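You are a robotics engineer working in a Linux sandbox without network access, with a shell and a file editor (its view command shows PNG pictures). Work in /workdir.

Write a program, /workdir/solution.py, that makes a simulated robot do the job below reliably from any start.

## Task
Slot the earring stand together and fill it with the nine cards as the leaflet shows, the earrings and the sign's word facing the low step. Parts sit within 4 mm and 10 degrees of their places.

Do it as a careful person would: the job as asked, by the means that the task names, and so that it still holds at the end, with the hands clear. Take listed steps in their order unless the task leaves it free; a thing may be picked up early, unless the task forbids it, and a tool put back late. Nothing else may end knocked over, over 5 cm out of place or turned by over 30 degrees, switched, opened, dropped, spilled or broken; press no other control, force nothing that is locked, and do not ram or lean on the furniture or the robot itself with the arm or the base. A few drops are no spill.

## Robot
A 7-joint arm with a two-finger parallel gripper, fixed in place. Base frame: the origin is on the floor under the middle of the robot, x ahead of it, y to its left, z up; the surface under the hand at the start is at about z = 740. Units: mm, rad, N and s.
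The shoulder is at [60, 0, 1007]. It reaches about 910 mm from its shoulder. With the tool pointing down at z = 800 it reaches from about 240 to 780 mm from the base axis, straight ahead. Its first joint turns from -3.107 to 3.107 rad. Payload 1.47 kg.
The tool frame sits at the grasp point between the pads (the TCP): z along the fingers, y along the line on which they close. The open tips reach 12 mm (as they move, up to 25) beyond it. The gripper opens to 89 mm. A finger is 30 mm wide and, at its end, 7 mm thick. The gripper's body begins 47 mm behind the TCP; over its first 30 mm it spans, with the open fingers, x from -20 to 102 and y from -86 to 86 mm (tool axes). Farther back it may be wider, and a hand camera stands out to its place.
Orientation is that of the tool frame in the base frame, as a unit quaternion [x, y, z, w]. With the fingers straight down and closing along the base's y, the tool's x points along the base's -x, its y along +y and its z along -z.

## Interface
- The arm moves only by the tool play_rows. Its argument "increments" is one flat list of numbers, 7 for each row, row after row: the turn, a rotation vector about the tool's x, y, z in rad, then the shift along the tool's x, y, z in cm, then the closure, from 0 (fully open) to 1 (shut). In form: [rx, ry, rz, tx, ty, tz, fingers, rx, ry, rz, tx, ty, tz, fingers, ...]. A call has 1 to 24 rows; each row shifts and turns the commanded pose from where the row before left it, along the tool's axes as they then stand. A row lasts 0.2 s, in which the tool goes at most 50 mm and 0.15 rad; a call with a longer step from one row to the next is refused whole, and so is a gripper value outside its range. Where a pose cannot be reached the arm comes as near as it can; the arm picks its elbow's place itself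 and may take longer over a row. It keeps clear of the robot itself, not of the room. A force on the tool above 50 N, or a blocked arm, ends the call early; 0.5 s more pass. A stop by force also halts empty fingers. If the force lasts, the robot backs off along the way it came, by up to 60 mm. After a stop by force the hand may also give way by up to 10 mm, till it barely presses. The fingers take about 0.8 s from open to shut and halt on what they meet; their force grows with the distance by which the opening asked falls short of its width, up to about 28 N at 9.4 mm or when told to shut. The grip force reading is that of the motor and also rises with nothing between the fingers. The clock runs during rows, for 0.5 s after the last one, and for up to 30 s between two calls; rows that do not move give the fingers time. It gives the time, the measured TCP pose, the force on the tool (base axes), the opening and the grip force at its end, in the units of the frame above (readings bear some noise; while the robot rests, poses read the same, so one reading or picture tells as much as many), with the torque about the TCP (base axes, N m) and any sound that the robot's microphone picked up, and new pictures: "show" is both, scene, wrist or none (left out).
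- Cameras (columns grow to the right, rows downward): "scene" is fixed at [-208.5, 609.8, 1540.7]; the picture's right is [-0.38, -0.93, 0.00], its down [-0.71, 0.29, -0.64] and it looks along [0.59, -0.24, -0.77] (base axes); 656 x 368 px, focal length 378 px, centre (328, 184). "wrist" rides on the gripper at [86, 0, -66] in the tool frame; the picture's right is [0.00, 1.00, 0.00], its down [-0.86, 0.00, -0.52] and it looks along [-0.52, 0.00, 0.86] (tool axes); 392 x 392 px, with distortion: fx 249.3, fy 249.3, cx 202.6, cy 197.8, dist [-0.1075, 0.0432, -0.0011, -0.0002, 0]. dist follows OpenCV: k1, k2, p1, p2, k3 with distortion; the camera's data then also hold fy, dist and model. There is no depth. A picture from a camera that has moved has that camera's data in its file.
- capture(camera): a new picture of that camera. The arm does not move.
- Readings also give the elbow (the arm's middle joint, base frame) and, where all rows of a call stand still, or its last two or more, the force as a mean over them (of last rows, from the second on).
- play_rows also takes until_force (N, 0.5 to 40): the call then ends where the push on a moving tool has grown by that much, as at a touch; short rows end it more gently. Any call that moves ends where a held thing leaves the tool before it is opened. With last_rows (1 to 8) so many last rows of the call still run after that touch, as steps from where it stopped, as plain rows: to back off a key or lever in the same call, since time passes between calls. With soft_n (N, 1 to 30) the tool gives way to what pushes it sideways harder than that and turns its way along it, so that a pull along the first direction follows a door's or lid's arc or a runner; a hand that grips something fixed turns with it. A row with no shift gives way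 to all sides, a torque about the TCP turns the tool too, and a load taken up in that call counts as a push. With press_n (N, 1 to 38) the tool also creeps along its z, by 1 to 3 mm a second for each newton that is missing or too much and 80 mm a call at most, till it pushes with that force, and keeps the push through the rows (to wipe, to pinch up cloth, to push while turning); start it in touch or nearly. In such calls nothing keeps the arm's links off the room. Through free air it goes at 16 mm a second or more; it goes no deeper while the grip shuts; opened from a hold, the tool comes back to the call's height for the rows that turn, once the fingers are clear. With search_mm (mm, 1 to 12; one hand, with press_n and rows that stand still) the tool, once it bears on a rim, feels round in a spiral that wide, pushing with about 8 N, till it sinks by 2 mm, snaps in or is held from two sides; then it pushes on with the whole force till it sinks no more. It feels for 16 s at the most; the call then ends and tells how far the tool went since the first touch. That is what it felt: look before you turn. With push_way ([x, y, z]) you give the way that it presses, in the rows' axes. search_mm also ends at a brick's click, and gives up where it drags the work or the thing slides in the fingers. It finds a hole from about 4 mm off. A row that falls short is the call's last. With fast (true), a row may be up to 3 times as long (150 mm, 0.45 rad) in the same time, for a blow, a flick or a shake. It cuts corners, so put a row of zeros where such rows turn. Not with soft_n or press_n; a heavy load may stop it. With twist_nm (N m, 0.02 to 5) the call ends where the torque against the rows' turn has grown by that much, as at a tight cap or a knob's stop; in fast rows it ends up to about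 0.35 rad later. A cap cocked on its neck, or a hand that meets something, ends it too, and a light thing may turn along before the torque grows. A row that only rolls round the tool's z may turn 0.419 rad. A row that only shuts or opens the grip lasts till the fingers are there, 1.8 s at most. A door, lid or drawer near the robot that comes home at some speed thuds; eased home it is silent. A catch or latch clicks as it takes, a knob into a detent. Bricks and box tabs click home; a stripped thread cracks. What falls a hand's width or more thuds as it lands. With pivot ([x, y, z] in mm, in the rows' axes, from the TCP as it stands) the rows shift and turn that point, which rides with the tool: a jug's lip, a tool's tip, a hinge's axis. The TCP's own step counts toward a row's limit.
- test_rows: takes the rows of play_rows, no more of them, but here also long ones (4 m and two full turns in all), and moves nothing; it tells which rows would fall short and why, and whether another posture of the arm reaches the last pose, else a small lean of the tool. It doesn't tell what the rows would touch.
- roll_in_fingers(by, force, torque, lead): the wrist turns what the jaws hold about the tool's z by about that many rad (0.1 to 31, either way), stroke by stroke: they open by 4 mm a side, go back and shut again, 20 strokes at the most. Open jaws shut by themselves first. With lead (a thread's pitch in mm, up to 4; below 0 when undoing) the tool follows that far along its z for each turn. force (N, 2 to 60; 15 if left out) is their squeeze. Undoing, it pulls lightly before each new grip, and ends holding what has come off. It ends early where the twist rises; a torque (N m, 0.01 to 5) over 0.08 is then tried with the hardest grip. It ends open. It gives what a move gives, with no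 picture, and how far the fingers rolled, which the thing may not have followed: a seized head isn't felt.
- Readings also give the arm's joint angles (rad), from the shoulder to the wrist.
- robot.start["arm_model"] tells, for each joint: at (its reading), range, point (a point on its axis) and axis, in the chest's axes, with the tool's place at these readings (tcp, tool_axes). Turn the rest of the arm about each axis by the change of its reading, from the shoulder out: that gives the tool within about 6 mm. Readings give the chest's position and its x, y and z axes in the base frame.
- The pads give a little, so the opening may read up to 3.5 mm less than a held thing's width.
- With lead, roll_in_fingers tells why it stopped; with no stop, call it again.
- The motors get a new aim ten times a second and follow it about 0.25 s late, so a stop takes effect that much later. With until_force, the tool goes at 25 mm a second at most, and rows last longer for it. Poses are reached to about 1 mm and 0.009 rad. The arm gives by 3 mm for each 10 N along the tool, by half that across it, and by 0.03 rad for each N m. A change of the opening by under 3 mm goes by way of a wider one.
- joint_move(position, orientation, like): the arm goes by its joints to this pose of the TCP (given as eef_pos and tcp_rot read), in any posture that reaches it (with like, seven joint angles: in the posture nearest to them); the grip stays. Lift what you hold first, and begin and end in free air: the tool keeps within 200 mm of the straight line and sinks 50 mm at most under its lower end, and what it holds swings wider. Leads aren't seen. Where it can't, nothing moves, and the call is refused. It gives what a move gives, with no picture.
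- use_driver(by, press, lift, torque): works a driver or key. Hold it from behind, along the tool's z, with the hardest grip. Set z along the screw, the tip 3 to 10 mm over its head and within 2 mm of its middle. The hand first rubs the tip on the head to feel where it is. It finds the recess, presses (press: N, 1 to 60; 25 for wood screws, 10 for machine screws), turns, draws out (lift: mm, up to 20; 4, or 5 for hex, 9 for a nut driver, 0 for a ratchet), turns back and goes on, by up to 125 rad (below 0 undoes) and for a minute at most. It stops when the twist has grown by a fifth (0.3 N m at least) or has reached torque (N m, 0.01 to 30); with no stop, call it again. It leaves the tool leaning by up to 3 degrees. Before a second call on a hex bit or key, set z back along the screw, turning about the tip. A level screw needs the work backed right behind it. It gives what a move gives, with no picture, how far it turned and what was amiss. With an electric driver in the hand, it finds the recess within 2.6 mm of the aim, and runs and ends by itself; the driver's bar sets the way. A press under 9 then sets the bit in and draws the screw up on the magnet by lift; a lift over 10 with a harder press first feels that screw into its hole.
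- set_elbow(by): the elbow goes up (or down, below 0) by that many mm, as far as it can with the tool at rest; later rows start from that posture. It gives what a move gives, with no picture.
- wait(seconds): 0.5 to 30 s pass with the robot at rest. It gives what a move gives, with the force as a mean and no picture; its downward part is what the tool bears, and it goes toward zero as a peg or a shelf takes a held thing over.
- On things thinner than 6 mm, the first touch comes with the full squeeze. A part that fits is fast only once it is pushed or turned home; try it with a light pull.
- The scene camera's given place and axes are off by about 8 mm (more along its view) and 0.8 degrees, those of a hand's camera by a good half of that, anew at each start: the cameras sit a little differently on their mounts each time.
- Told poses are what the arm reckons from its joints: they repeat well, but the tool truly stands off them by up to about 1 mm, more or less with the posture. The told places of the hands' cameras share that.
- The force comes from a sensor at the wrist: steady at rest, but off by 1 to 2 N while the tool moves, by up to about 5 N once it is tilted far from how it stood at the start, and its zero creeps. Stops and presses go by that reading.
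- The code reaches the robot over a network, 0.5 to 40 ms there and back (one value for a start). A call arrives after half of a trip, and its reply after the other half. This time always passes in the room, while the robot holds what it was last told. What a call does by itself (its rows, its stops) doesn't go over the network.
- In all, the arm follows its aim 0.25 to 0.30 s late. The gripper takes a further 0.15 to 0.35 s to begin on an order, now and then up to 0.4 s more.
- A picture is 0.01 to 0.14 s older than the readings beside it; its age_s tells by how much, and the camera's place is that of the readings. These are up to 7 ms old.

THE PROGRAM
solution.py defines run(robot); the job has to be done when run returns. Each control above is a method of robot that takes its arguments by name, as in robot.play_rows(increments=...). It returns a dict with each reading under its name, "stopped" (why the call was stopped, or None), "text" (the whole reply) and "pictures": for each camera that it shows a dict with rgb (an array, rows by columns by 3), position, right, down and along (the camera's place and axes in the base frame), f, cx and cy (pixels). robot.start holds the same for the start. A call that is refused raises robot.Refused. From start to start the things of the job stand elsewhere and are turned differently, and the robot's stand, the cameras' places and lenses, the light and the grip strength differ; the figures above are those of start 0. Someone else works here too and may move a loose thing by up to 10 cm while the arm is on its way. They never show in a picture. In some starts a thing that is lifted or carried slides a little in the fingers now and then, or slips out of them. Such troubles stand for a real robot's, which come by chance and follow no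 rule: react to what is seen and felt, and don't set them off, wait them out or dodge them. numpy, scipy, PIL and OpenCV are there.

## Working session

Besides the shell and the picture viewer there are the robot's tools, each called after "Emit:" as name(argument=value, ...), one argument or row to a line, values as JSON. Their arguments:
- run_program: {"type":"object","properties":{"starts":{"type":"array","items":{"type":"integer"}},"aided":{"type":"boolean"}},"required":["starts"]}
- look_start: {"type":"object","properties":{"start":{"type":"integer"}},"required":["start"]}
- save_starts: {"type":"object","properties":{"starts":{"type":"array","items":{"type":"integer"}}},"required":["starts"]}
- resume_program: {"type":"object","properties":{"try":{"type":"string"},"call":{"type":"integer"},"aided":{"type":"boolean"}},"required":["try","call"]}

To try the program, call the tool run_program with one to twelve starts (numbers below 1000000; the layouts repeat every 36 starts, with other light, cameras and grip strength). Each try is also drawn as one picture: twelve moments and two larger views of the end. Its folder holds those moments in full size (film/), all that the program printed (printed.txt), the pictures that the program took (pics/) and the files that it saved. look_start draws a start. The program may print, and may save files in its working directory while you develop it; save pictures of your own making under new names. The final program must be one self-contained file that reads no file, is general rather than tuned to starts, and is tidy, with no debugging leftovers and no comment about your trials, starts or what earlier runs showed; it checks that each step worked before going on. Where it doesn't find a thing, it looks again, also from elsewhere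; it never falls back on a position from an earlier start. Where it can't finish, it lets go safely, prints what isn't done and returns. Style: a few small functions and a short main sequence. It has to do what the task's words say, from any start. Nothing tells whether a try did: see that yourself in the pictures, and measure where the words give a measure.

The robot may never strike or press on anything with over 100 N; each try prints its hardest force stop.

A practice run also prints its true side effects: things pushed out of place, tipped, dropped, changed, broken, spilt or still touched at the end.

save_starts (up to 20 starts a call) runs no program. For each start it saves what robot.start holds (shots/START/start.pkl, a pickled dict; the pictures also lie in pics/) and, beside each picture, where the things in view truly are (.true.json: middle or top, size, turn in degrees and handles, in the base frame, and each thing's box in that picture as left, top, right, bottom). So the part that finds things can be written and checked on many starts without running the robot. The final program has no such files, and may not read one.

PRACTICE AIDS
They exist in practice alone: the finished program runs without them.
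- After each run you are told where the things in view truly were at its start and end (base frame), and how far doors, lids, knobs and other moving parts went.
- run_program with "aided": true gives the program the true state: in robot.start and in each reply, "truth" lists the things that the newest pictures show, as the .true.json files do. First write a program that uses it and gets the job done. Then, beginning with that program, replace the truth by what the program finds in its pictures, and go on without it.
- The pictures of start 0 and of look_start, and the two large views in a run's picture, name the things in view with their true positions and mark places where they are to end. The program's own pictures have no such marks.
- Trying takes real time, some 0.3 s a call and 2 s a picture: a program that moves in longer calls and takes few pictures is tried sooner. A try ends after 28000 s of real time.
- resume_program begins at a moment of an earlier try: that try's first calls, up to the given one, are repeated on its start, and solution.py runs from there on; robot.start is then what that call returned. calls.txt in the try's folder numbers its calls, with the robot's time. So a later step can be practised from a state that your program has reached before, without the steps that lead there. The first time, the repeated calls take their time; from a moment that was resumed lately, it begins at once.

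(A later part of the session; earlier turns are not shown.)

```bash
cd /workdir; cat > tmp/leaf.py <<'E'
import pickle, numpy as np
d=pickle.load(open('shots/0/start.pkl','rb'))['pictures']['scene']
def ray(u,v): return d['along']+d['right']*(u-d['cx'])/d['f']+d['down']*(v-d['cy'])/d['f']
a=np.radians(-45); R=np.array([[np.cos(a),-np.sin(a),0],[np.sin(a),np.cos(a),0],[0,0,1]]); o=np.array([396,474,0])
for uv,z in [((197,228),740),((272,122),740),((138,208),740),((105,138),1000),((212,40),1000),((105,138),980),((212,40),980),((171,293),752),((292,348),752)]:
    r=ray(*uv); p=d['position']+r*(z-d['position'][2])/r[2]; print(uv,(R.T@(p-o)).round())
E
python3 tmp/leaf.py
cat > lib0.py <<'E'
import numpy as np, pickle
from scipy.spatial.transform import Rotation as Rot
def rz(a): return Rot.from_euler('z',a).as_matrix()
class Arm:
    def __init__(s,robot):
        s.r=robot; s.last=robot.start; s.grip=0.0; s.n=0
        s.sync()
    def sync(s):
        s.p=np.array(s.last['eef_pos'],float); s.R=Rot.from_quat(s.last['tcp_rot']).as_matrix()
    def rows(s,p,R,step=45,turn=0.14):
        rv=Rot.from_matrix(s.R.T@R).as_rotvec()
        n=int(max(1,np.ceil(np.linalg.norm(p-s.p)/step),np.ceil(np.linalg.norm(rv)/turn)))
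        out=[]; Rc=s.R; d=(p-s.p)/n; dR=Rot.from_rotvec(rv/n).as_matrix()
        for i in range(n):
            out.append([*(rv/n),*(Rc.T@d/10),s.grip]); Rc=Rc@dR
        s.p=np.array(p,float); s.R=R
        return out
    def go(s,p,R=None,step=45,**kw):
        R=s.R if R is None else R
        rows=s.rows(np.array(p,float),R,step)
        for i in range(0,len(rows),24):
            s.last=s.r.play_rows(increments=[float(x) for r in rows[i:i+24] for x in r],**kw)
        e=np.array(s.last['eef_pos'])-p; er=Rot.from_matrix(Rot.from_quat(s.last['tcp_rot']).as_matrix()@R.T).as_rotvec()
        print('go',np.round(p,1),'err',e.round(2),er.round(4),s.last['stopped'],s.last['joint angles'],s.last['force'],s.last['time'])
        if s.last['stopped']: print(s.last['text']); s.sync()
        return s.last
    def shot(s,name,cam='wrist'):
        r=s.r.capture(camera=cam)
        pickle.dump((r,s.last),open(f'{name}.pkl','wb'))
        return r
E
cat > solution.py <<'E'
exec(open('/workdir/lib0.py').read())
E
cp lib0.py solution.py; cat >> solution.py <<'E'
def run(robot):
    a=Arm(robot)
    B=rz(np.radians(-45)); o=np.array([325.3,473.8,0])
    def tool(yaw,pitch=0):
        # yaw: direction of the tool's x in the board frame
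        return B@rz(np.radians(yaw))@np.diag([1,-1,-1.])@Rot.from_euler('y',np.radians(pitch)).as_matrix()
    def W(x,y,z): return o+B@np.array([x,y,z])
    a.go(W(0,-60,1080),tool(-90)); print(a.last['text']); r=a.shot('v0'); print(r['text'],r.keys())
    for i,(x,y,z,pt) in enumerate([(0,90,950,-25),(-100,170,990,-25),(0,170,990,-25),(100,170,990,-25),(100,130,880,-25),(0,130,880,-25),(-100,130,880,-25)]):
        a.go(W(x,y,z),tool(-90,pt)); a.shot(f'leaf{i}')
    a.go(W(0,0,900),tool(-90,0)); a.shot('base0')
    a.go(W(0,30,860),tool(-90,31)); a.shot('base1')
    a.go(W(-250,-60,900),tool(-90,0)); a.shot('cards0')
    a.go(W(-250,-160,850),tool(-90,-15)); a.shot('cards1')
    a.go(W(-240,40,850),tool(-90,-15)); a.shot('sign')
    a.go(W(-250,-100,860),tool(0,0)); a.shot('cards2')
    a.go(W(0,0,1000),tool(-90,0))
    a.go(W(120,50,900),tool(-180,-30)); a.shot('side0')
    a.go(W(130,50,850),tool(-180,-40)); a.shot('side1')
    a.go(W(120,0,1000),tool(-180,0))
    a.go(W(200,53,1000),tool(-180,0)); a.shot('side2')
    a.go(W(200,53,980),tool(-90,0)); a.shot('side3')
    a.go(W(245,-110,980),tool(-90,0)); 
    a.go(W(245,-100,830),tool(-90,0)); a.shot('rails0')
    a.go(W(245,-70,830),tool(-90,20)); a.shot('rails1')
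E
```

```text
(197, 228) [-169.  177.  740.]
(272, 122) [261. 196. 740.]
(138, 208) [-177.  356.  740.]
(105, 138) [-173.  320. 1000.]
(212, 40) [ 242.  338. 1000.]
(105, 138) [-160.  344.  980.]
(212, 40) [270. 362. 980.]
(171, 293) [-337.  121.  752.]
(292, 348) [-337. -174.  752.]
```

Emit:
run_program(
  starts=[8],
  aided=true,
)

```text
start 8: the program ran to its end; ended at 43 s after 43 calls; force stops 0; side effects: none; picture: runs/004_start8/film.png
truly, at the start (base frame, mm): stepped side middle [504.0, 370.0, 847.0], turned -45.0 degrees; stepped side middle [568.0, 306.0, 847.0], turned -45.0 degrees; slotted rail middle [385.0, 187.0, 761.0], turned -45.0 degrees; red disc earring card middle [77.0, 579.0, 786.0], turned -45.0 degrees; teal disc earring card middle [160.0, 574.0, 786.0], turned -45.0 degrees; yellow disc earring card middle [-5.0, 584.0, 786.0], turned -45.0 degrees; slotted rail middle [424.0, 226.0, 761.0], turned -45.0 degrees; teal drop earring card middle [72.0, 662.0, 786.0], turned -45.0 degrees; yellow drop earring card middle [82.0, 496.0, 786.0], turned -45.0 degrees; red drop earring card middle [121.0, 535.0, 786.0], turned -45.0 degrees; slotted rail middle [462.0, 264.0, 761.0], turned -45.0 degrees; yellow bar earring card middle [38.0, 540.0, 786.0], turned -45.0 degrees; red bar earring card middle [33.0, 623.0, 786.0], turned -45.0 degrees; teal bar earring card middle [116.0, 618.0, 786.0], turned -45.0 degrees; earrings sign middle [202.0, 689.0, 773.0], turned -45.0 degrees; earring stand base middle [325.0, 474.0, 761.0], turned -45.0 degrees
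truly, at the end (base frame, mm): stepped side middle [504.0, 370.0, 847.0], turned -45.0 degrees; stepped side middle [568.0, 306.0, 847.0], turned -45.0 degrees; slotted rail middle [385.0, 187.0, 761.0], turned -45.0 degrees; red disc earring card middle [77.0, 579.0, 786.0], turned -45.0 degrees; teal disc earring card middle [160.0, 574.0, 786.0], turned -45.0 degrees; yellow disc earring card middle [-5.0, 584.0, 786.0], turned -45.0 degrees; slotted rail middle [424.0, 226.0, 761.0], turned -45.0 degrees; teal drop earring card middle [72.0, 662.0, 786.0], turned -45.0 degrees; yellow drop earring card middle [82.0, 496.0, 786.0], turned -45.0 degrees; red drop earring card middle [121.0, 535.0, 786.0], turned -45.0 degrees; slotted rail middle [462.0, 264.0, 761.0], turned -45.0 degrees; yellow bar earring card middle [38.0, 540.0, 786.0], turned -45.0 degrees; red bar earring card middle [33.0, 623.0, 786.0], turned -45.0 degrees; teal bar earring card middle [116.0, 618.0, 786.0], turned -45.0 degrees; earrings sign middle [202.0, 689.0, 773.0], turned -45.0 degrees; earring stand board middle [308.0, 456.0, 753.0], turned -45.0 degrees
-2.665] [0.3, 0.3, -0.2] 12.2
go [346.5 636.4 880. ] err [-0.01 -0.73 -0.3 ] [-0.0016 -0.0007  0.0003] None [1.108, 0.609, 0.082, 1.593, -0.387, 0.564, -2.473] [0.2, 0.4, -0.4] 13.5
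go [325.3 473.8 900. ] err [ 0.7 -1.1  0.3] [ 0.0052 -0.0022  0.0023] None [0.874, 0.305, 0.202, 1.857, -0.073, 0.981, -2.82] [-0.1, 0.2, 0.1] 14.9
go [346.5 495.  860. ] err [0.99 0.19 1.3 ] [-0.0024 -0.0027  0.0017] None [0.916, 1.047, 0.199, 0.75, -0.035, 1.88, -2.866] [-0.2, 0.2, 0.7] 17.2
go [106.1 608.2 900. ] err [ 1.3  -0.25  0.3 ] [ 0.      0.     -0.0058] None [1.304, 0.543, 0.244, 1.508, -0.141, 1.108, -2.344] [0.6, 0.3, 0.1] 19.0
go [ 35.4 537.4 850. ] err [ 0.41 -0.94 -0.5 ] [-0.0005  0.0011  0.0011] None [1.47, 0.286, 0.208, 2.094, -0.44, 0.644, -1.927] [0.4, 0.4, -0.2] 20.2
go [183.9 671.8 850. ] err [ 0.62 -0.59 -0.1 ] [-0.0036  0.0041 -0.0007] None [1.309, 0.707, 0.157, 1.445, -0.349, 0.817, -2.292] [0.2, 0.0, -0.2] 22.0
go [ 77.8 579.9 860. ] err [17.49 13.33 -1.2 ] [ 0.0458  0.0006 -0.234 ] None [0.59, 1.534, 1.78, 1.606, -1.557, 1.745, -3.065] [0.3, -0.2, -0.4] 24.9
go [ 325.3  473.8 1000. ] err [-17.5 -47.1  -7.7] [ 0.0443  0.0031 -0.2362] None [-0.051, 1.428, 2.063, 1.826, -1.304, 1.958, -1.824] [0.1, 0.1, -0.1] 28.7
go [445.5 424.3 900. ] err [-30.81 -70.3  -10.1 ] [ 0.0427  0.0015 -0.2385] None [-0.072, 1.271, 1.689, 1.792, -1.471, 2.059, -0.426] [-0.3, 0.3, -0.1] 31.7
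go [452.6 417.2 850. ] err [-33.18 -69.13 -10.6 ] [ 0.0449 -0.0012 -0.2328] None [0.03, 1.283, 1.531, 1.777, -1.557, 2.091, -0.384] [0.0, 0.0, -0.1] 32.9
go [ 410.2  388.9 1000. ] err [-39.05 -65.65 -11.9 ] [ 0.0461 -0.0039 -0.2394] None [-0.412, 1.438, 2.089, 1.993, -1.229, 1.934, -0.433] [0.0, 0.0, 0.2] 34.5
go [ 504.2  369.9 1000. ] err [-45.8  -87.16 -13.1 ] [ 0.0432 -0.0005 -0.2395] None [-0.482, 1.456, 2.07, 1.841, -1.306, 1.969, -0.668] [0.1, 0.4, 0.0] 35.7
go [504.2 369.9 980. ] err [-46.2  -86.06 -13.7 ] [ 0.0458 -0.0006 -0.2362] None [-0.452, 1.573, 2.1, 1.878, -1.4, 2.028, -2.222] [-0.1, 0.1, -0.3] 38.7
go [420.8 222.8 980. ] err [-78.06 -62.18 -19.9 ] [ 0.0473 -0.0043 -0.2386] None [-0.86, 1.754, 2.26, 2.407, -1.162, 2.114, -2.086] [-0.3, -0.4, 0.0] 40.1
go [427.8 229.8 830. ] err [-76.03 -57.45 -18.9 ] [ 4.130e-02 -2.000e-04 -2.387e-01] None [-1.115, 1.693, 1.751, 2.594, -1.482, 1.726, -2.211] [-0.1, 0.1, -0.2] 41.5
go [449.  251.1 830. ] err [-71.04 -62.96 -17.8 ] [ 4.370e-02 -1.000e-04 -2.395e-01] None [-0.792, 1.58, 1.714, 2.175, -1.225, 1.876, -2.25] [-0.1, 0.3, 0.2] 42.7
```

```bash
cd /workdir; ls runs/004_start8 runs/004_start8/pics; head -40 runs/004_start8/printed.txt | cut -c1-400; cat > tmp/mk.py <<'E'
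import sys,pickle,numpy as np,cv2
d=sys.argv[1]; sc=float(sys.argv[2]); nc=int(sys.argv[3]); ims=[]
for n in sys.argv[4:]:
    r,_=pickle.load(open(f'{d}/{n}.pkl','rb'))
    im=list(r['pictures'].values())[0]['rgb'][...,::-1]
    im=cv2.resize(im,None,fx=sc,fy=sc,interpolation=cv2.INTER_CUBIC); cv2.putText(im,n,(5,20),0,0.7,(0,0,255),2); ims.append(im)
while len(ims)%nc: ims.append(ims[0]*0)
cv2.imwrite('tmp/v.png',np.vstack([np.hstack(ims[i:i+nc]) for i in range(0,len(ims),nc)]))
E
python3 tmp/mk.py runs/004_start8 1.7 3 leaf1 leaf2 leaf3 leaf6 leaf5 leaf4
```

```text
runs/004_start8:
base0.pkl
base1.pkl
calls.txt
cards0.pkl
cards1.pkl
cards2.pkl
film
film.png
leaf0.pkl
leaf1.pkl
leaf2.pkl
leaf3.pkl
leaf4.pkl
leaf5.pkl
leaf6.pkl
pics
printed.txt
rails0.pkl
rails1.pkl
side0.pkl
side1.pkl
side2.pkl
side3.pkl
sign.pkl
solution.py
v0.pkl

runs/004_start8/pics:
000_scene.json
000_scene.png
000_wrist.json
000_wrist.png
002_wrist.json
002_wrist.png
004_wrist.json
004_wrist.png
006_wrist.json
006_wrist.png
009_wrist.json
009_wrist.png
011_wrist.json
011_wrist.png
013_wrist.json
013_wrist.png
016_wrist.json
016_wrist.png
018_wrist.json
018_wrist.png
020_wrist.json
020_wrist.png
023_wrist.json
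023_wrist.png
025_wrist.json
025_wrist.png
027_wrist.json
027_wrist.png
029_wrist.json
029_wrist.png
032_wrist.json
032_wrist.png
036_wrist.json
036_wrist.png
038_wrist.json
038_wrist.png
041_wrist.json
041_wrist.png
044_wrist.json
044_wrist.png
047_wrist.json
047_wrist.png
049_wrist.json
049_wrist.png
go [ 282.9  431.4 1080. ] err [0.03 0.23 0.1 ] [-0.0052  0.0022  0.0031] None [1.026, 0.03, 0.07, 1.681, -0.003, 1.436, -2.834] [-0.2, 0.3, -0.1] 1.8
time: 1.8
eef_pos: [282.9, 431.6, 1080.1]
tcp_rot: [-0.384, 0.923, -0.002, -0.002]
force: [-0.2, 0.3, -0.1]
moment: [-0.05, -0.03, 0.01]
gripper_width: 88.7
gripper_force: 0.0
joint angles: [1.026, 0.03, 0.07, 1.681, -0.003, 1.436, -2.834]
elbow: [89.1, 53.9, 1298.0]
joints allow a turn about the tool's z of: [5.76, -0.175]
chest position: [-0.1, 0.1, 1007.1]
chest axes: [[1.0, 0.0, 0.0], [0.0, 1.0, 0.0], [0.0, 0.0, 1.0]]
taken dict_keys(['stopped', 'text', 'taken', 'truth', 'pictures'])
go [388.9 537.4 950. ] err [-0.14  0.46 -1.1 ] [-0.0024  0.0011  0.0005] None [1.005, 0.291, 0.042, 1.878, -0.225, 0.562, -2.721] [0.1, -0.3, -1.6] 3.5
go [374.8 664.7 990. ] err [ 0.2  -1.02 -0.9 ] [-0.0024  0.0011  0.0005] None [1.145, 0.644, 0.033, 1.22, -0.232, 0.885, -2.648] [0.9, 0.2, -0.5] 4.7
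go [445.5 594.  990. ] err [-1.31  0.79  0.2 ] [0.0002 0.     0.0007] None [0.974, 0.517, 0.061, 1.428, -0.183, 0.778, -2.805] [0.1, 0.3, -0.5] 6.8
go [516.2 523.3 990. ] err [-0.12 -0.4  -0.6 ] [0.0002 0.     0.0007] None [0.829, 0.457, 0.04, 1.525, -0.073, 0.726, -3.025] [0.2, 0.3, -0.5] 8.8
go [487.9 495.  880. ] err [-0.23 -0.41 -0.5 ] [-0.0016 -0.0007  0.0003] None [0.735, 0.463, 0.133, 1.854, -0.216, 0.4, -2.906] [0.5, 0.3, -0.4] 10.2
go [417.2 565.7 880. ] err [ 0.78 -1.32 -0.5 ] [0.0002 0.     0.0007] None [0.932, 0.508, 0.094, 1.77, -0.319, 0.457, -2.665] [0.3, 0.3, -0.2] 12.2
go [346.5 636.4 880. ] err [-0.01 -0.73 -0.3 ] [-0.0016 -0.0007  0.0003] None [1.108, 0.609, 0.082, 1.593, -0.387, 0.564, -2.473] [0.2, 0.4, -0.4] 13.5
go [325.3 473.8 900. ] err [ 0.7 -1.1  0.3] [ 0.0052 -0.0022  0.0023] None [0.874, 0.305, 0.202, 1.857, -0.073, 0.981, -2.82] [-0.1, 0.2, 0.1] 14.9
go [346.5 495.  860. ] err [0.99 0.19 1.3 ] [-0.0024 -0.0027  0.0017] None [0.916, 1.047, 0.199, 0.75, -0.035, 1.88, -2.866] [-0.2, 0.2, 0.7] 17.2
go [106.1 608.2 900. ] err [ 1.3  -0.25  0.3 ] [ 0.      0.     -0.0058] None [1.304, 0.543, 0.244, 1.508, -0.141, 1.108, -2.344] [0.6, 0.3, 0.1] 19.0
go [ 35.4 537.4 850. ] err [ 0.41 -0.94 -0.5 ] [-0.0005  0.0011  0.0011] None [1.47, 0.286, 0.208, 2.094, -0.44, 0.644, -1.927] [0.4, 0.4, -0.2] 20.2
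go [183.9 671.8 850. ] err [ 0.62 -0.59 -0.1 ] [-0.0036  0.0041 -0.0007] None [1.309, 0.707, 0.157, 1.445, -0.349, 0.817, -2.292] [0.2, 0.0, -0.2] 22.0
go [ 77.8 579.9 860. ] err [17.49 13.33 -1.2 ] [ 0.0458  0.0006 -0.234 ] None [0.59, 1.534, 1.78, 1.606, -1.557, 1.745, -3.065] [0.3, -0.2, -0.4] 24.9
go [ 325.3  473.8 1000. ] err [-17.5 -47.1  -7.7] [ 0.0443  0.0031 -0.2362] None [-0.051, 1.428, 2.063, 1.826, -1.304, 1.958, -1.824] [0.1, 0.1, -0.1] 28.7
go [445.5 424.3 900. ] err [-30.81 -70.3  -10.1 ] [ 0.0427  0.0015 -0.2385] None [-0.072, 1.271, 1.689, 1.792, -1.471, 2.059, -0.426] [-0.3, 0.3, -0.1] 31.7
go [452.6 417.2 850. ] err [-33.18 -69.13 -10.6 ] [ 0.0449 -0.0012 -0.2328] None [0.03, 1.283, 1.531, 1.777, -1.557, 2.091, -0.384] [0.0, 0.0, -0.1] 32.9
go [ 410.2  388.9 1000. ] err [-39.05 -65.65 -11.9 ] [ 0.0461 -0.0039 -0.2394] None [-0.412, 1.438, 2.089, 1.993, -1.229, 1.934, -0.433] [0.0, 0.0, 0.2] 34.5
go [ 504.2  369.9 1000. ] err [-45.8  -87.16 -13.1 ] [ 0.0432 -0.0005 -0.2395] None [-0.482, 1.456, 2.07, 1.841, -1.306, 1.969, -0.668] [0.1, 0.4, 0.0] 35.7
go [504.2 369.9 980. ] err [-46.2  -86.06 -13.7 ] [ 0.0458 -0.0006 -0.2362] None [-0.452, 1.573, 2.1, 1.878, -1.4, 2.028, -2.222] [-0.1, 0.1, -0.3] 38.7
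go [420.8 222.8 980. ] err [-78.06 -62.18 -19.9 ] [ 0.0473 -0.0043 -0.2386] None [-0.86, 1.754, 2.26, 2.407, -1.162, 2.114, -2.086] [-0.3, -0.4, 0.0] 40.1
go [427.8 229.8 830. ] err [-76.03 -57.45 -18.9 ] [ 4.130e-02 -2.000e-04 -2.387e-01] None [-1.115, 1.693, 1.751, 2.594, -1.482, 1.726, -2.211] [-0.1, 0.1, -0.2] 41.5
go [449.  251.1 830. ] err [-71.04 -62.96 -17.8 ] [ 4.370e-02 -1.000e-04 -2.395e-01] None [-0.792, 1.58, 1.714, 2.175, -1.225, 1.876, -2.25] [-0.1, 0.3, 0.2] 42.7
```

View /workdir/tmp/v.png

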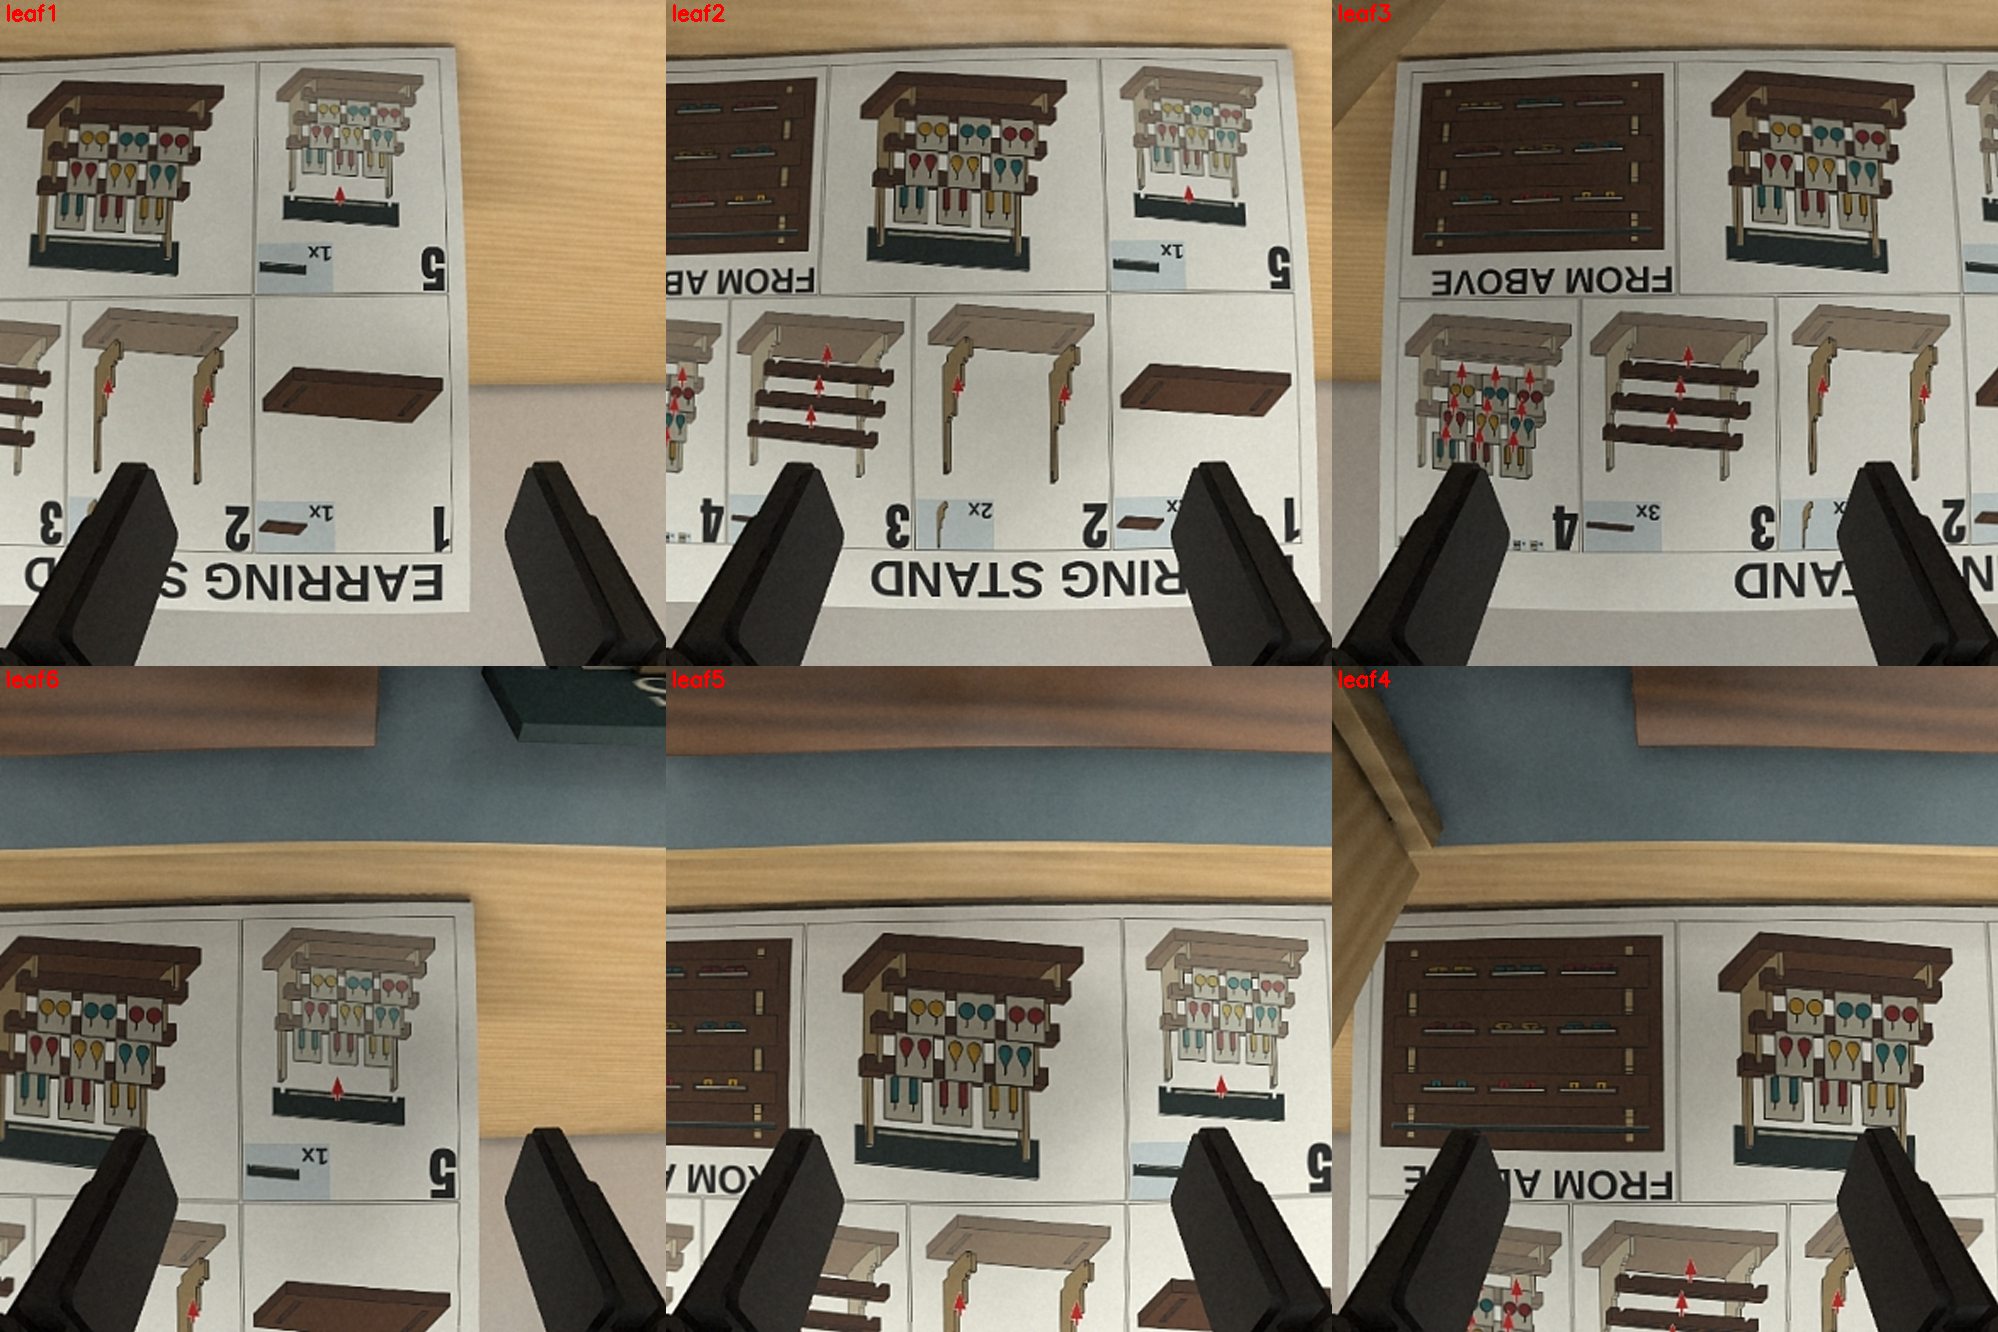

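```bash
cd /workdir; sed -i 's/im=cv2.resize(im,None/im=cv2.resize(im[::-1,::-1] if im.shape[0]==392 else im,None/' tmp/mk.py; python3 tmp/mk.py runs/004_start8 1.7 3 base0 base1 cards0 cards1 sign cards2 ; cp tmp/v.png tmp/v1.png; python3 tmp/mk.py runs/004_start8 1.7 3 side0 side1 side2 side3 rails0 rails1
```

```text
(no output)
```

View /workdir/tmp/v1.png

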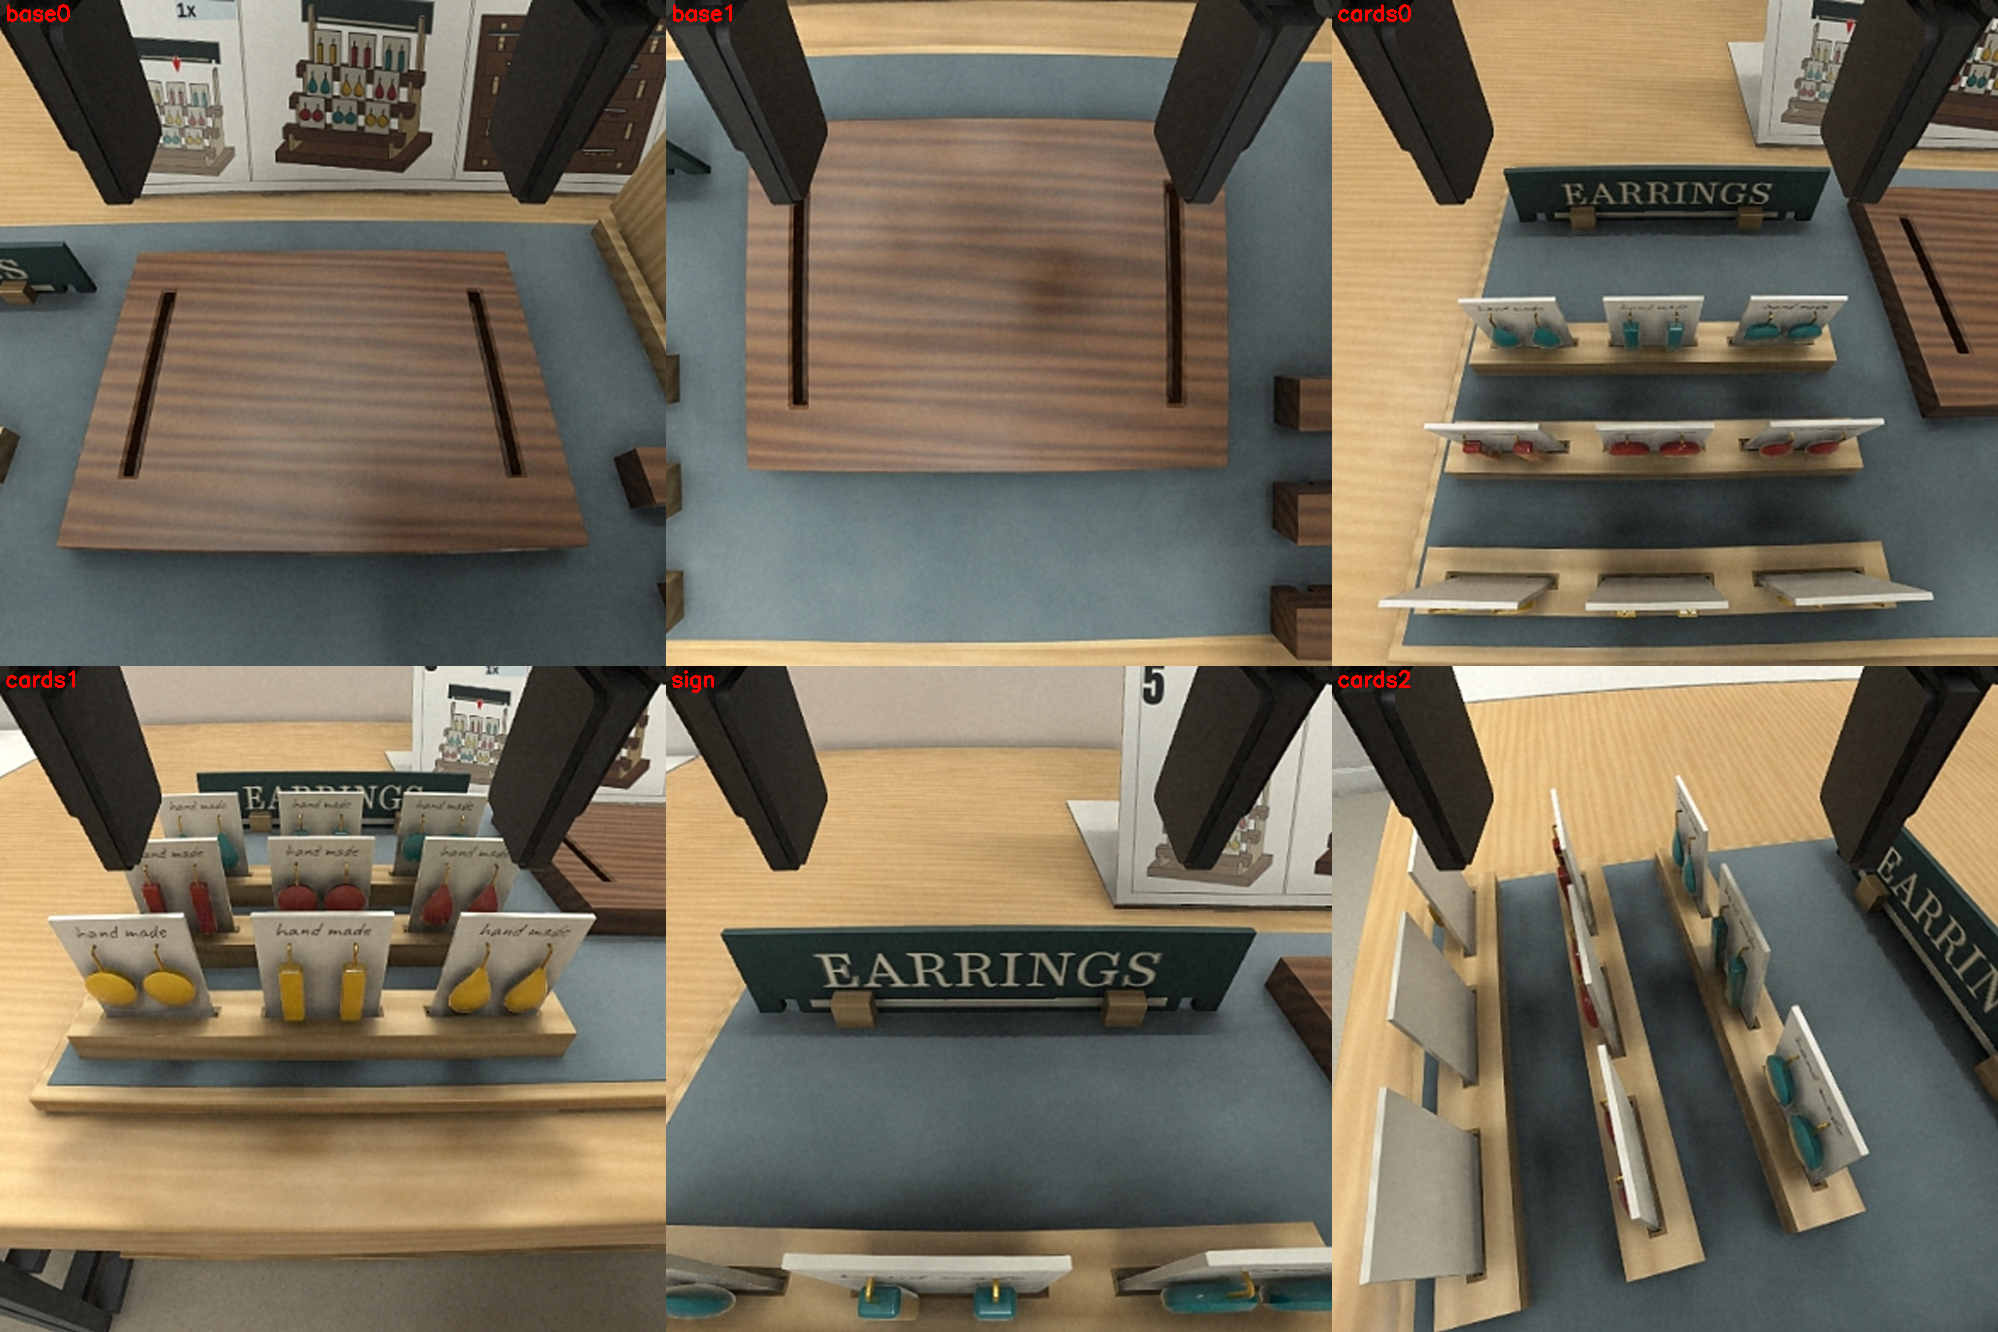

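View /workdir/tmp/v.png

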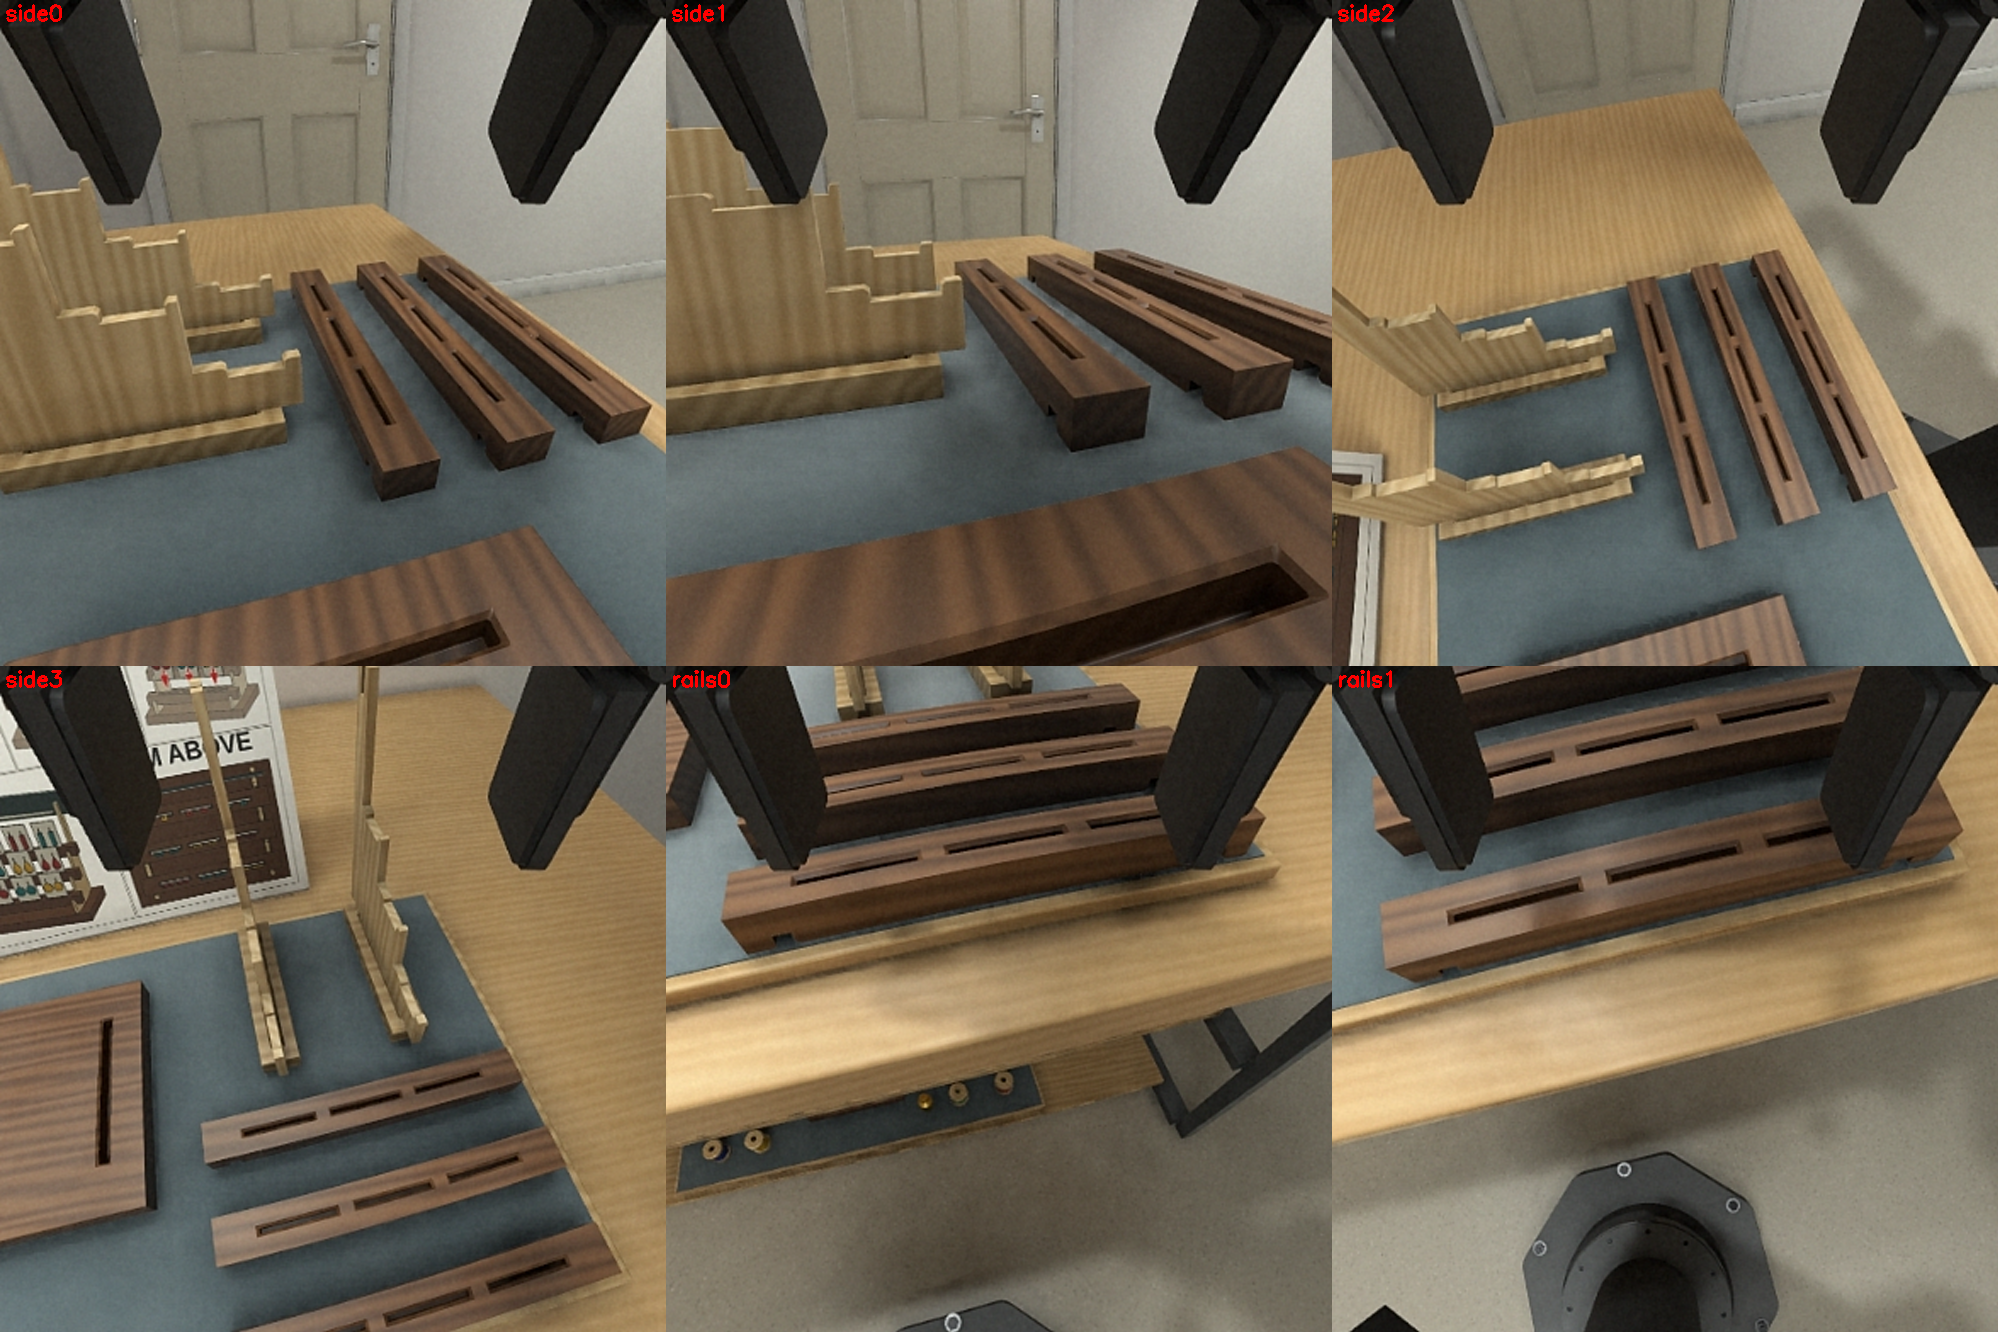

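```bash
cd /workdir; cp lib0.py solution.py; cat >> solution.py <<'E'
def run(robot):
    a=Arm(robot)
    B=rz(np.radians(-45)); o=np.array([325.3,473.8,0])
    def tool(yaw,pitch=0):
        return B@rz(np.radians(yaw))@np.diag([1,-1,-1.])@Rot.from_euler('y',np.radians(pitch)).as_matrix()
    def W(x,y,z): return o+B@np.array([x,y,z])
    def v(name,x,y,z,yaw,pt=0):
        a.go(W(x,y,z),tool(yaw,pt)); a.last=robot.wait(seconds=0.5); a.shot(name)
    v('b0',0,0,1000,180)
    v('b1',0,0,880,180)
    v('b2',40,0,880,180,25)
    v('s0',90,50,880,180,-35)
    v('s1',120,100,940,180,-45)
    v('s2',130,10,840,180,-35)
    v('s3',140,115,975,180,-55)
    v('s4',140,60,885,180,-50)
    v('s5',140,110,830,180,-35)
    v('r0',130,-53,800,180,-20)
    v('r1',220,-107,850,180,0)
    v('r2',290,-107,850,180,28)
    v('s6',200,53,1000,180,10)
    v('s7',200,53,990,90,0)
    v('s8',200,90,975,90,15)
    v('r3',245,-120,990,90,0)
    v('s9',330,53,1000,10,0)
    v('s10',400,53,900,0,-30)
    v('s11',370,110,960,0,-45)
    a.go(W(370,50,1020),tool(0))
    a.go(W(0,0,1020),tool(0))
    v('b3',0,0,880,0)
    v('b4',-40,0,880,0,25)
    v('b5',0,0,880,90)
    v('b6',0,-40,870,90,25)
    for i,g in enumerate([0.25,0.5,0.75,0.9,1.0,0]):
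        a.grip=g; a.go(a.p); a.last=robot.wait(seconds=1); a.shot(f'f{i}'); print(g,a.last['gripper_width'],a.last['gripper_force'])
    v('b7',-85,-20,820,90,10)
    v('b8',85,-20,820,90,10)
    a.go(W(0,0,900),tool(180))
    v('c0',-250,-100,880,180)
    v('c1',-220,-100,870,180,25)
    v('c2',-250,-100,880,90)
    v('c3',-250,-100,880,0)
    v('g0',-240,65,860,0)
    v('g1',-240,65,860,90)
    v('g2',-240,65,860,180)
    v('g3',-240,40,860,260,-10)
    v('g4',-170,45,850,270,-15)
    v('c4',-250,-190,860,270,-25)
    a.go(W(0,-100,900),tool(240))
    v('r4',150,-190,810,240,-25)
    v('r5',150,-180,790,245,-40)
E
```

```text
(no output)
```

Emit:
run_program(
  starts=[8],
  aided=true,
)

```text
start 8: the program ran to its end; ended at 138 s after 133 calls; force stops 0; side effects: none; picture: runs/005_start8/film.png
truly, at the start (base frame, mm): stepped side middle [504.0, 370.0, 847.0], turned -45.0 degrees; stepped side middle [568.0, 306.0, 847.0], turned -45.0 degrees; slotted rail middle [385.0, 187.0, 761.0], turned -45.0 degrees; red disc earring card middle [77.0, 579.0, 786.0], turned -45.0 degrees; teal disc earring card middle [160.0, 574.0, 786.0], turned -45.0 degrees; yellow disc earring card middle [-5.0, 584.0, 786.0], turned -45.0 degrees; slotted rail middle [424.0, 226.0, 761.0], turned -45.0 degrees; teal drop earring card middle [72.0, 662.0, 786.0], turned -45.0 degrees; yellow drop earring card middle [82.0, 496.0, 786.0], turned -45.0 degrees; red drop earring card middle [121.0, 535.0, 786.0], turned -45.0 degrees; slotted rail middle [462.0, 264.0, 761.0], turned -45.0 degrees; yellow bar earring card middle [38.0, 540.0, 786.0], turned -45.0 degrees; red bar earring card middle [33.0, 623.0, 786.0], turned -45.0 degrees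; teal bar earring card middle [116.0, 618.0, 786.0], turned -45.0 degrees; earrings sign middle [202.0, 689.0, 773.0], turned -45.0 degrees; earring stand base middle [325.0, 474.0, 761.0], turned -45.0 degrees
truly, at the end (base frame, mm): stepped side middle [504.0, 370.0, 847.0], turned -45.0 degrees; stepped side middle [568.0, 306.0, 847.0], turned -45.0 degrees; slotted rail middle [385.0, 187.0, 761.0], turned -45.0 degrees; red disc earring card middle [76.0, 579.0, 785.0], turned -45.0 degrees; teal disc earring card middle [159.0, 574.0, 785.0], turned -45.0 degrees; yellow disc earring card middle [-6.0, 584.0, 785.0], turned -45.0 degrees; slotted rail middle [424.0, 226.0, 761.0], turned -45.0 degrees; teal drop earring card middle [71.0, 661.0, 785.0], turned -45.0 degrees; yellow drop earring card middle [81.0, 495.0, 785.0], turned -45.0 degrees; red drop earring card middle [120.0, 535.0, 785.0], turned -45.0 degrees; slotted rail middle [462.0, 264.0, 761.0], turned -45.0 degrees; yellow bar earring card middle [37.0, 539.0, 785.0], turned -45.0 degrees; red bar earring card middle [32.0, 622.0, 785.0], turned -45.0 degrees; teal bar earring card middle [115.0, 617.0, 785.0], turned -45.0 degrees; earrings sign middle [188.0, 703.0, 773.0], turned -45.0 degrees; earring stand board middle [308.0, 456.0, 753.0], turned -45.0 degrees
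077, -0.302, 2.419, -0.431, 0.264, 0.696] [0.0, 0.0, -0.1] 86.4
0 88.7 0.1
go [251.1 519.8 820. ] err [ 0.35  0.94 -0.7 ] [-0.0131 -0.0022  0.0026] None [1.351, 0.391, -0.117, 2.032, -0.07, 0.578, 0.513] [-0.2, -0.1, 0.0] 90.0
go [371.3 399.6 820. ] err [-0.26  0.85  0.4 ] [-0.0121  0.0002  0.0055] None [1.115, 0.255, -0.195, 2.244, 0.04, 0.485, 0.105] [-0.4, -0.4, 0.3] 92.4
go [325.3 473.8 900. ] err [ 0.1  1.8 -1.1] [-0.0115 -0.0017 -0.0031] None [0.969, 0.319, 0.106, 1.831, -0.045, 1.002, -1.258] [0.0, -0.4, 0.3] 97.2
go [ 77.8 579.9 880. ] err [-0.81  1.43 -1.9 ] [-0.0115 -0.0017 -0.0005] None [1.356, 0.475, 0.223, 1.674, -0.122, 1.019, -0.735] [0.4, -0.2, 0.5] 99.0
go [ 99.  558.7 870. ] err [-0.43  1.25 -1.  ] [-0.0134 -0.0012  0.0001] None [1.011, 0.312, 0.428, 2.072, 0.417, 0.576, -1.281] [-0.4, -0.3, 0.3] 101.6
go [ 77.8 579.9 880. ] err [-0.51  0.63 -1.2 ] [-0.016  0.002 -0.004] None [1.559, 0.464, -0.023, 1.674, 0.012, 1.018, 0.75] [-0.1, -0.1, 0.0] 105.7
go [ 77.8 579.9 880. ] err [-0.41  1.03 -1.8 ] [-0.0108  0.0001 -0.0005] None [1.78, 0.478, -0.286, 1.677, 0.155, 1.019, 2.229] [-0.1, 0.0, 0.0] 109.7
go [201.6 689.5 860. ] err [-1.06  0.53 -2.8 ] [-0.0129  0.0054  0.0014] None [1.466, 1.061, -0.244, 0.747, 0.22, 1.365, 2.08] [-0.2, 0.2, 0.2] 112.2
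go [201.6 689.5 860. ] err [-0.86  0.73 -3.  ] [-0.0082 -0.0012  0.005 ] None [1.372, 1.042, 0.0, 0.766, -0.003, 1.342, 0.579] [0.1, -0.3, 0.1] 116.3
go [201.6 689.5 860. ] err [-1.56  0.73 -2.7 ] [-0.0071 -0.0014 -0.0005] None [1.272, 1.049, 0.243, 0.77, -0.216, 1.349, -0.911] [-0.1, -0.4, 0.3] 120.3
go [183.9 671.8 860. ] err [-1.18  0.81 -1.9 ] [-0.0092  0.0015 -0.0016] None [1.168, 0.808, 0.398, 1.264, -0.48, 1.049, -2.087] [0.2, 0.0, 0.0] 124.2
go [236.9 625.8 850. ] err [-1.41  0.17 -2.3 ] [-0.0097 -0.0027 -0.0001] None [0.991, 0.634, 0.419, 1.625, -0.553, 0.777, -2.248] [0.2, 0.1, 0.2] 126.4
go [ 14.2 516.2 860. ] err [-1.27  0.87 -1.  ] [-0.0097  0.0023  0.0014] None [1.274, 0.223, 0.494, 2.199, -0.805, 0.653, -1.553] [0.0, 0.4, -0.2] 129.3
go [254.6 403.1 900. ] err [-0.39  0.81  0.2 ] [-0.0102  0.0007  0.003 ] None [0.829, 0.017, 0.295, 2.222, -0.01, 0.913, -2.276] [-0.4, 0.1, -0.1] 132.2
go [297.  233.4 810. ] err [-1.32 -0.08  2.2 ] [-0.0104  0.0022 -0.0033] None [0.405, -0.283, 0.347, 2.944, -0.932, 0.143, -1.74] [0.3, 0.4, -0.1] 134.0
go [304.1 240.5 790. ] err [-1.19  0.05  2.6 ] [-0.009   0.0004 -0.0015] None [0.648, -0.124, 0.182, 2.84, -2.176, 0.353, -0.546] [0.2, 0.5, -0.1] 136.7
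```

```bash
cd /workdir; grep -v '^go' runs/005_start8/printed.txt | head; python3 tmp/mk.py runs/005_start8 1.25 4 s0 s1 s2 s3 s4 s5 s7 s8 s10 s11 r0 r5 ; cp tmp/v.png tmp/v1.png; python3 tmp/mk.py runs/005_start8 1.25 4 f0 f2 f3 f4 c0 c3 g0 g2 g3 g4 c4 r4
```

```text
time: 64.8
eef_pos: [313.3, 449.2, 786.9]
tcp_rot: [0.95, -0.191, 0.234, 0.075]
force: [-0.9, -0.1, 1.7]
moment: [0.05, -0.01, 0.01]
gripper_width: 89.7
gripper_force: 0.5
joint angles: [1.627, 0.529, -0.436, 1.988, -0.389, 0.798, 1.925]
elbow: [72.3, 190.1, 1236.2]
joints allow a turn about the tool's z of: [1.745, -5.236]
```

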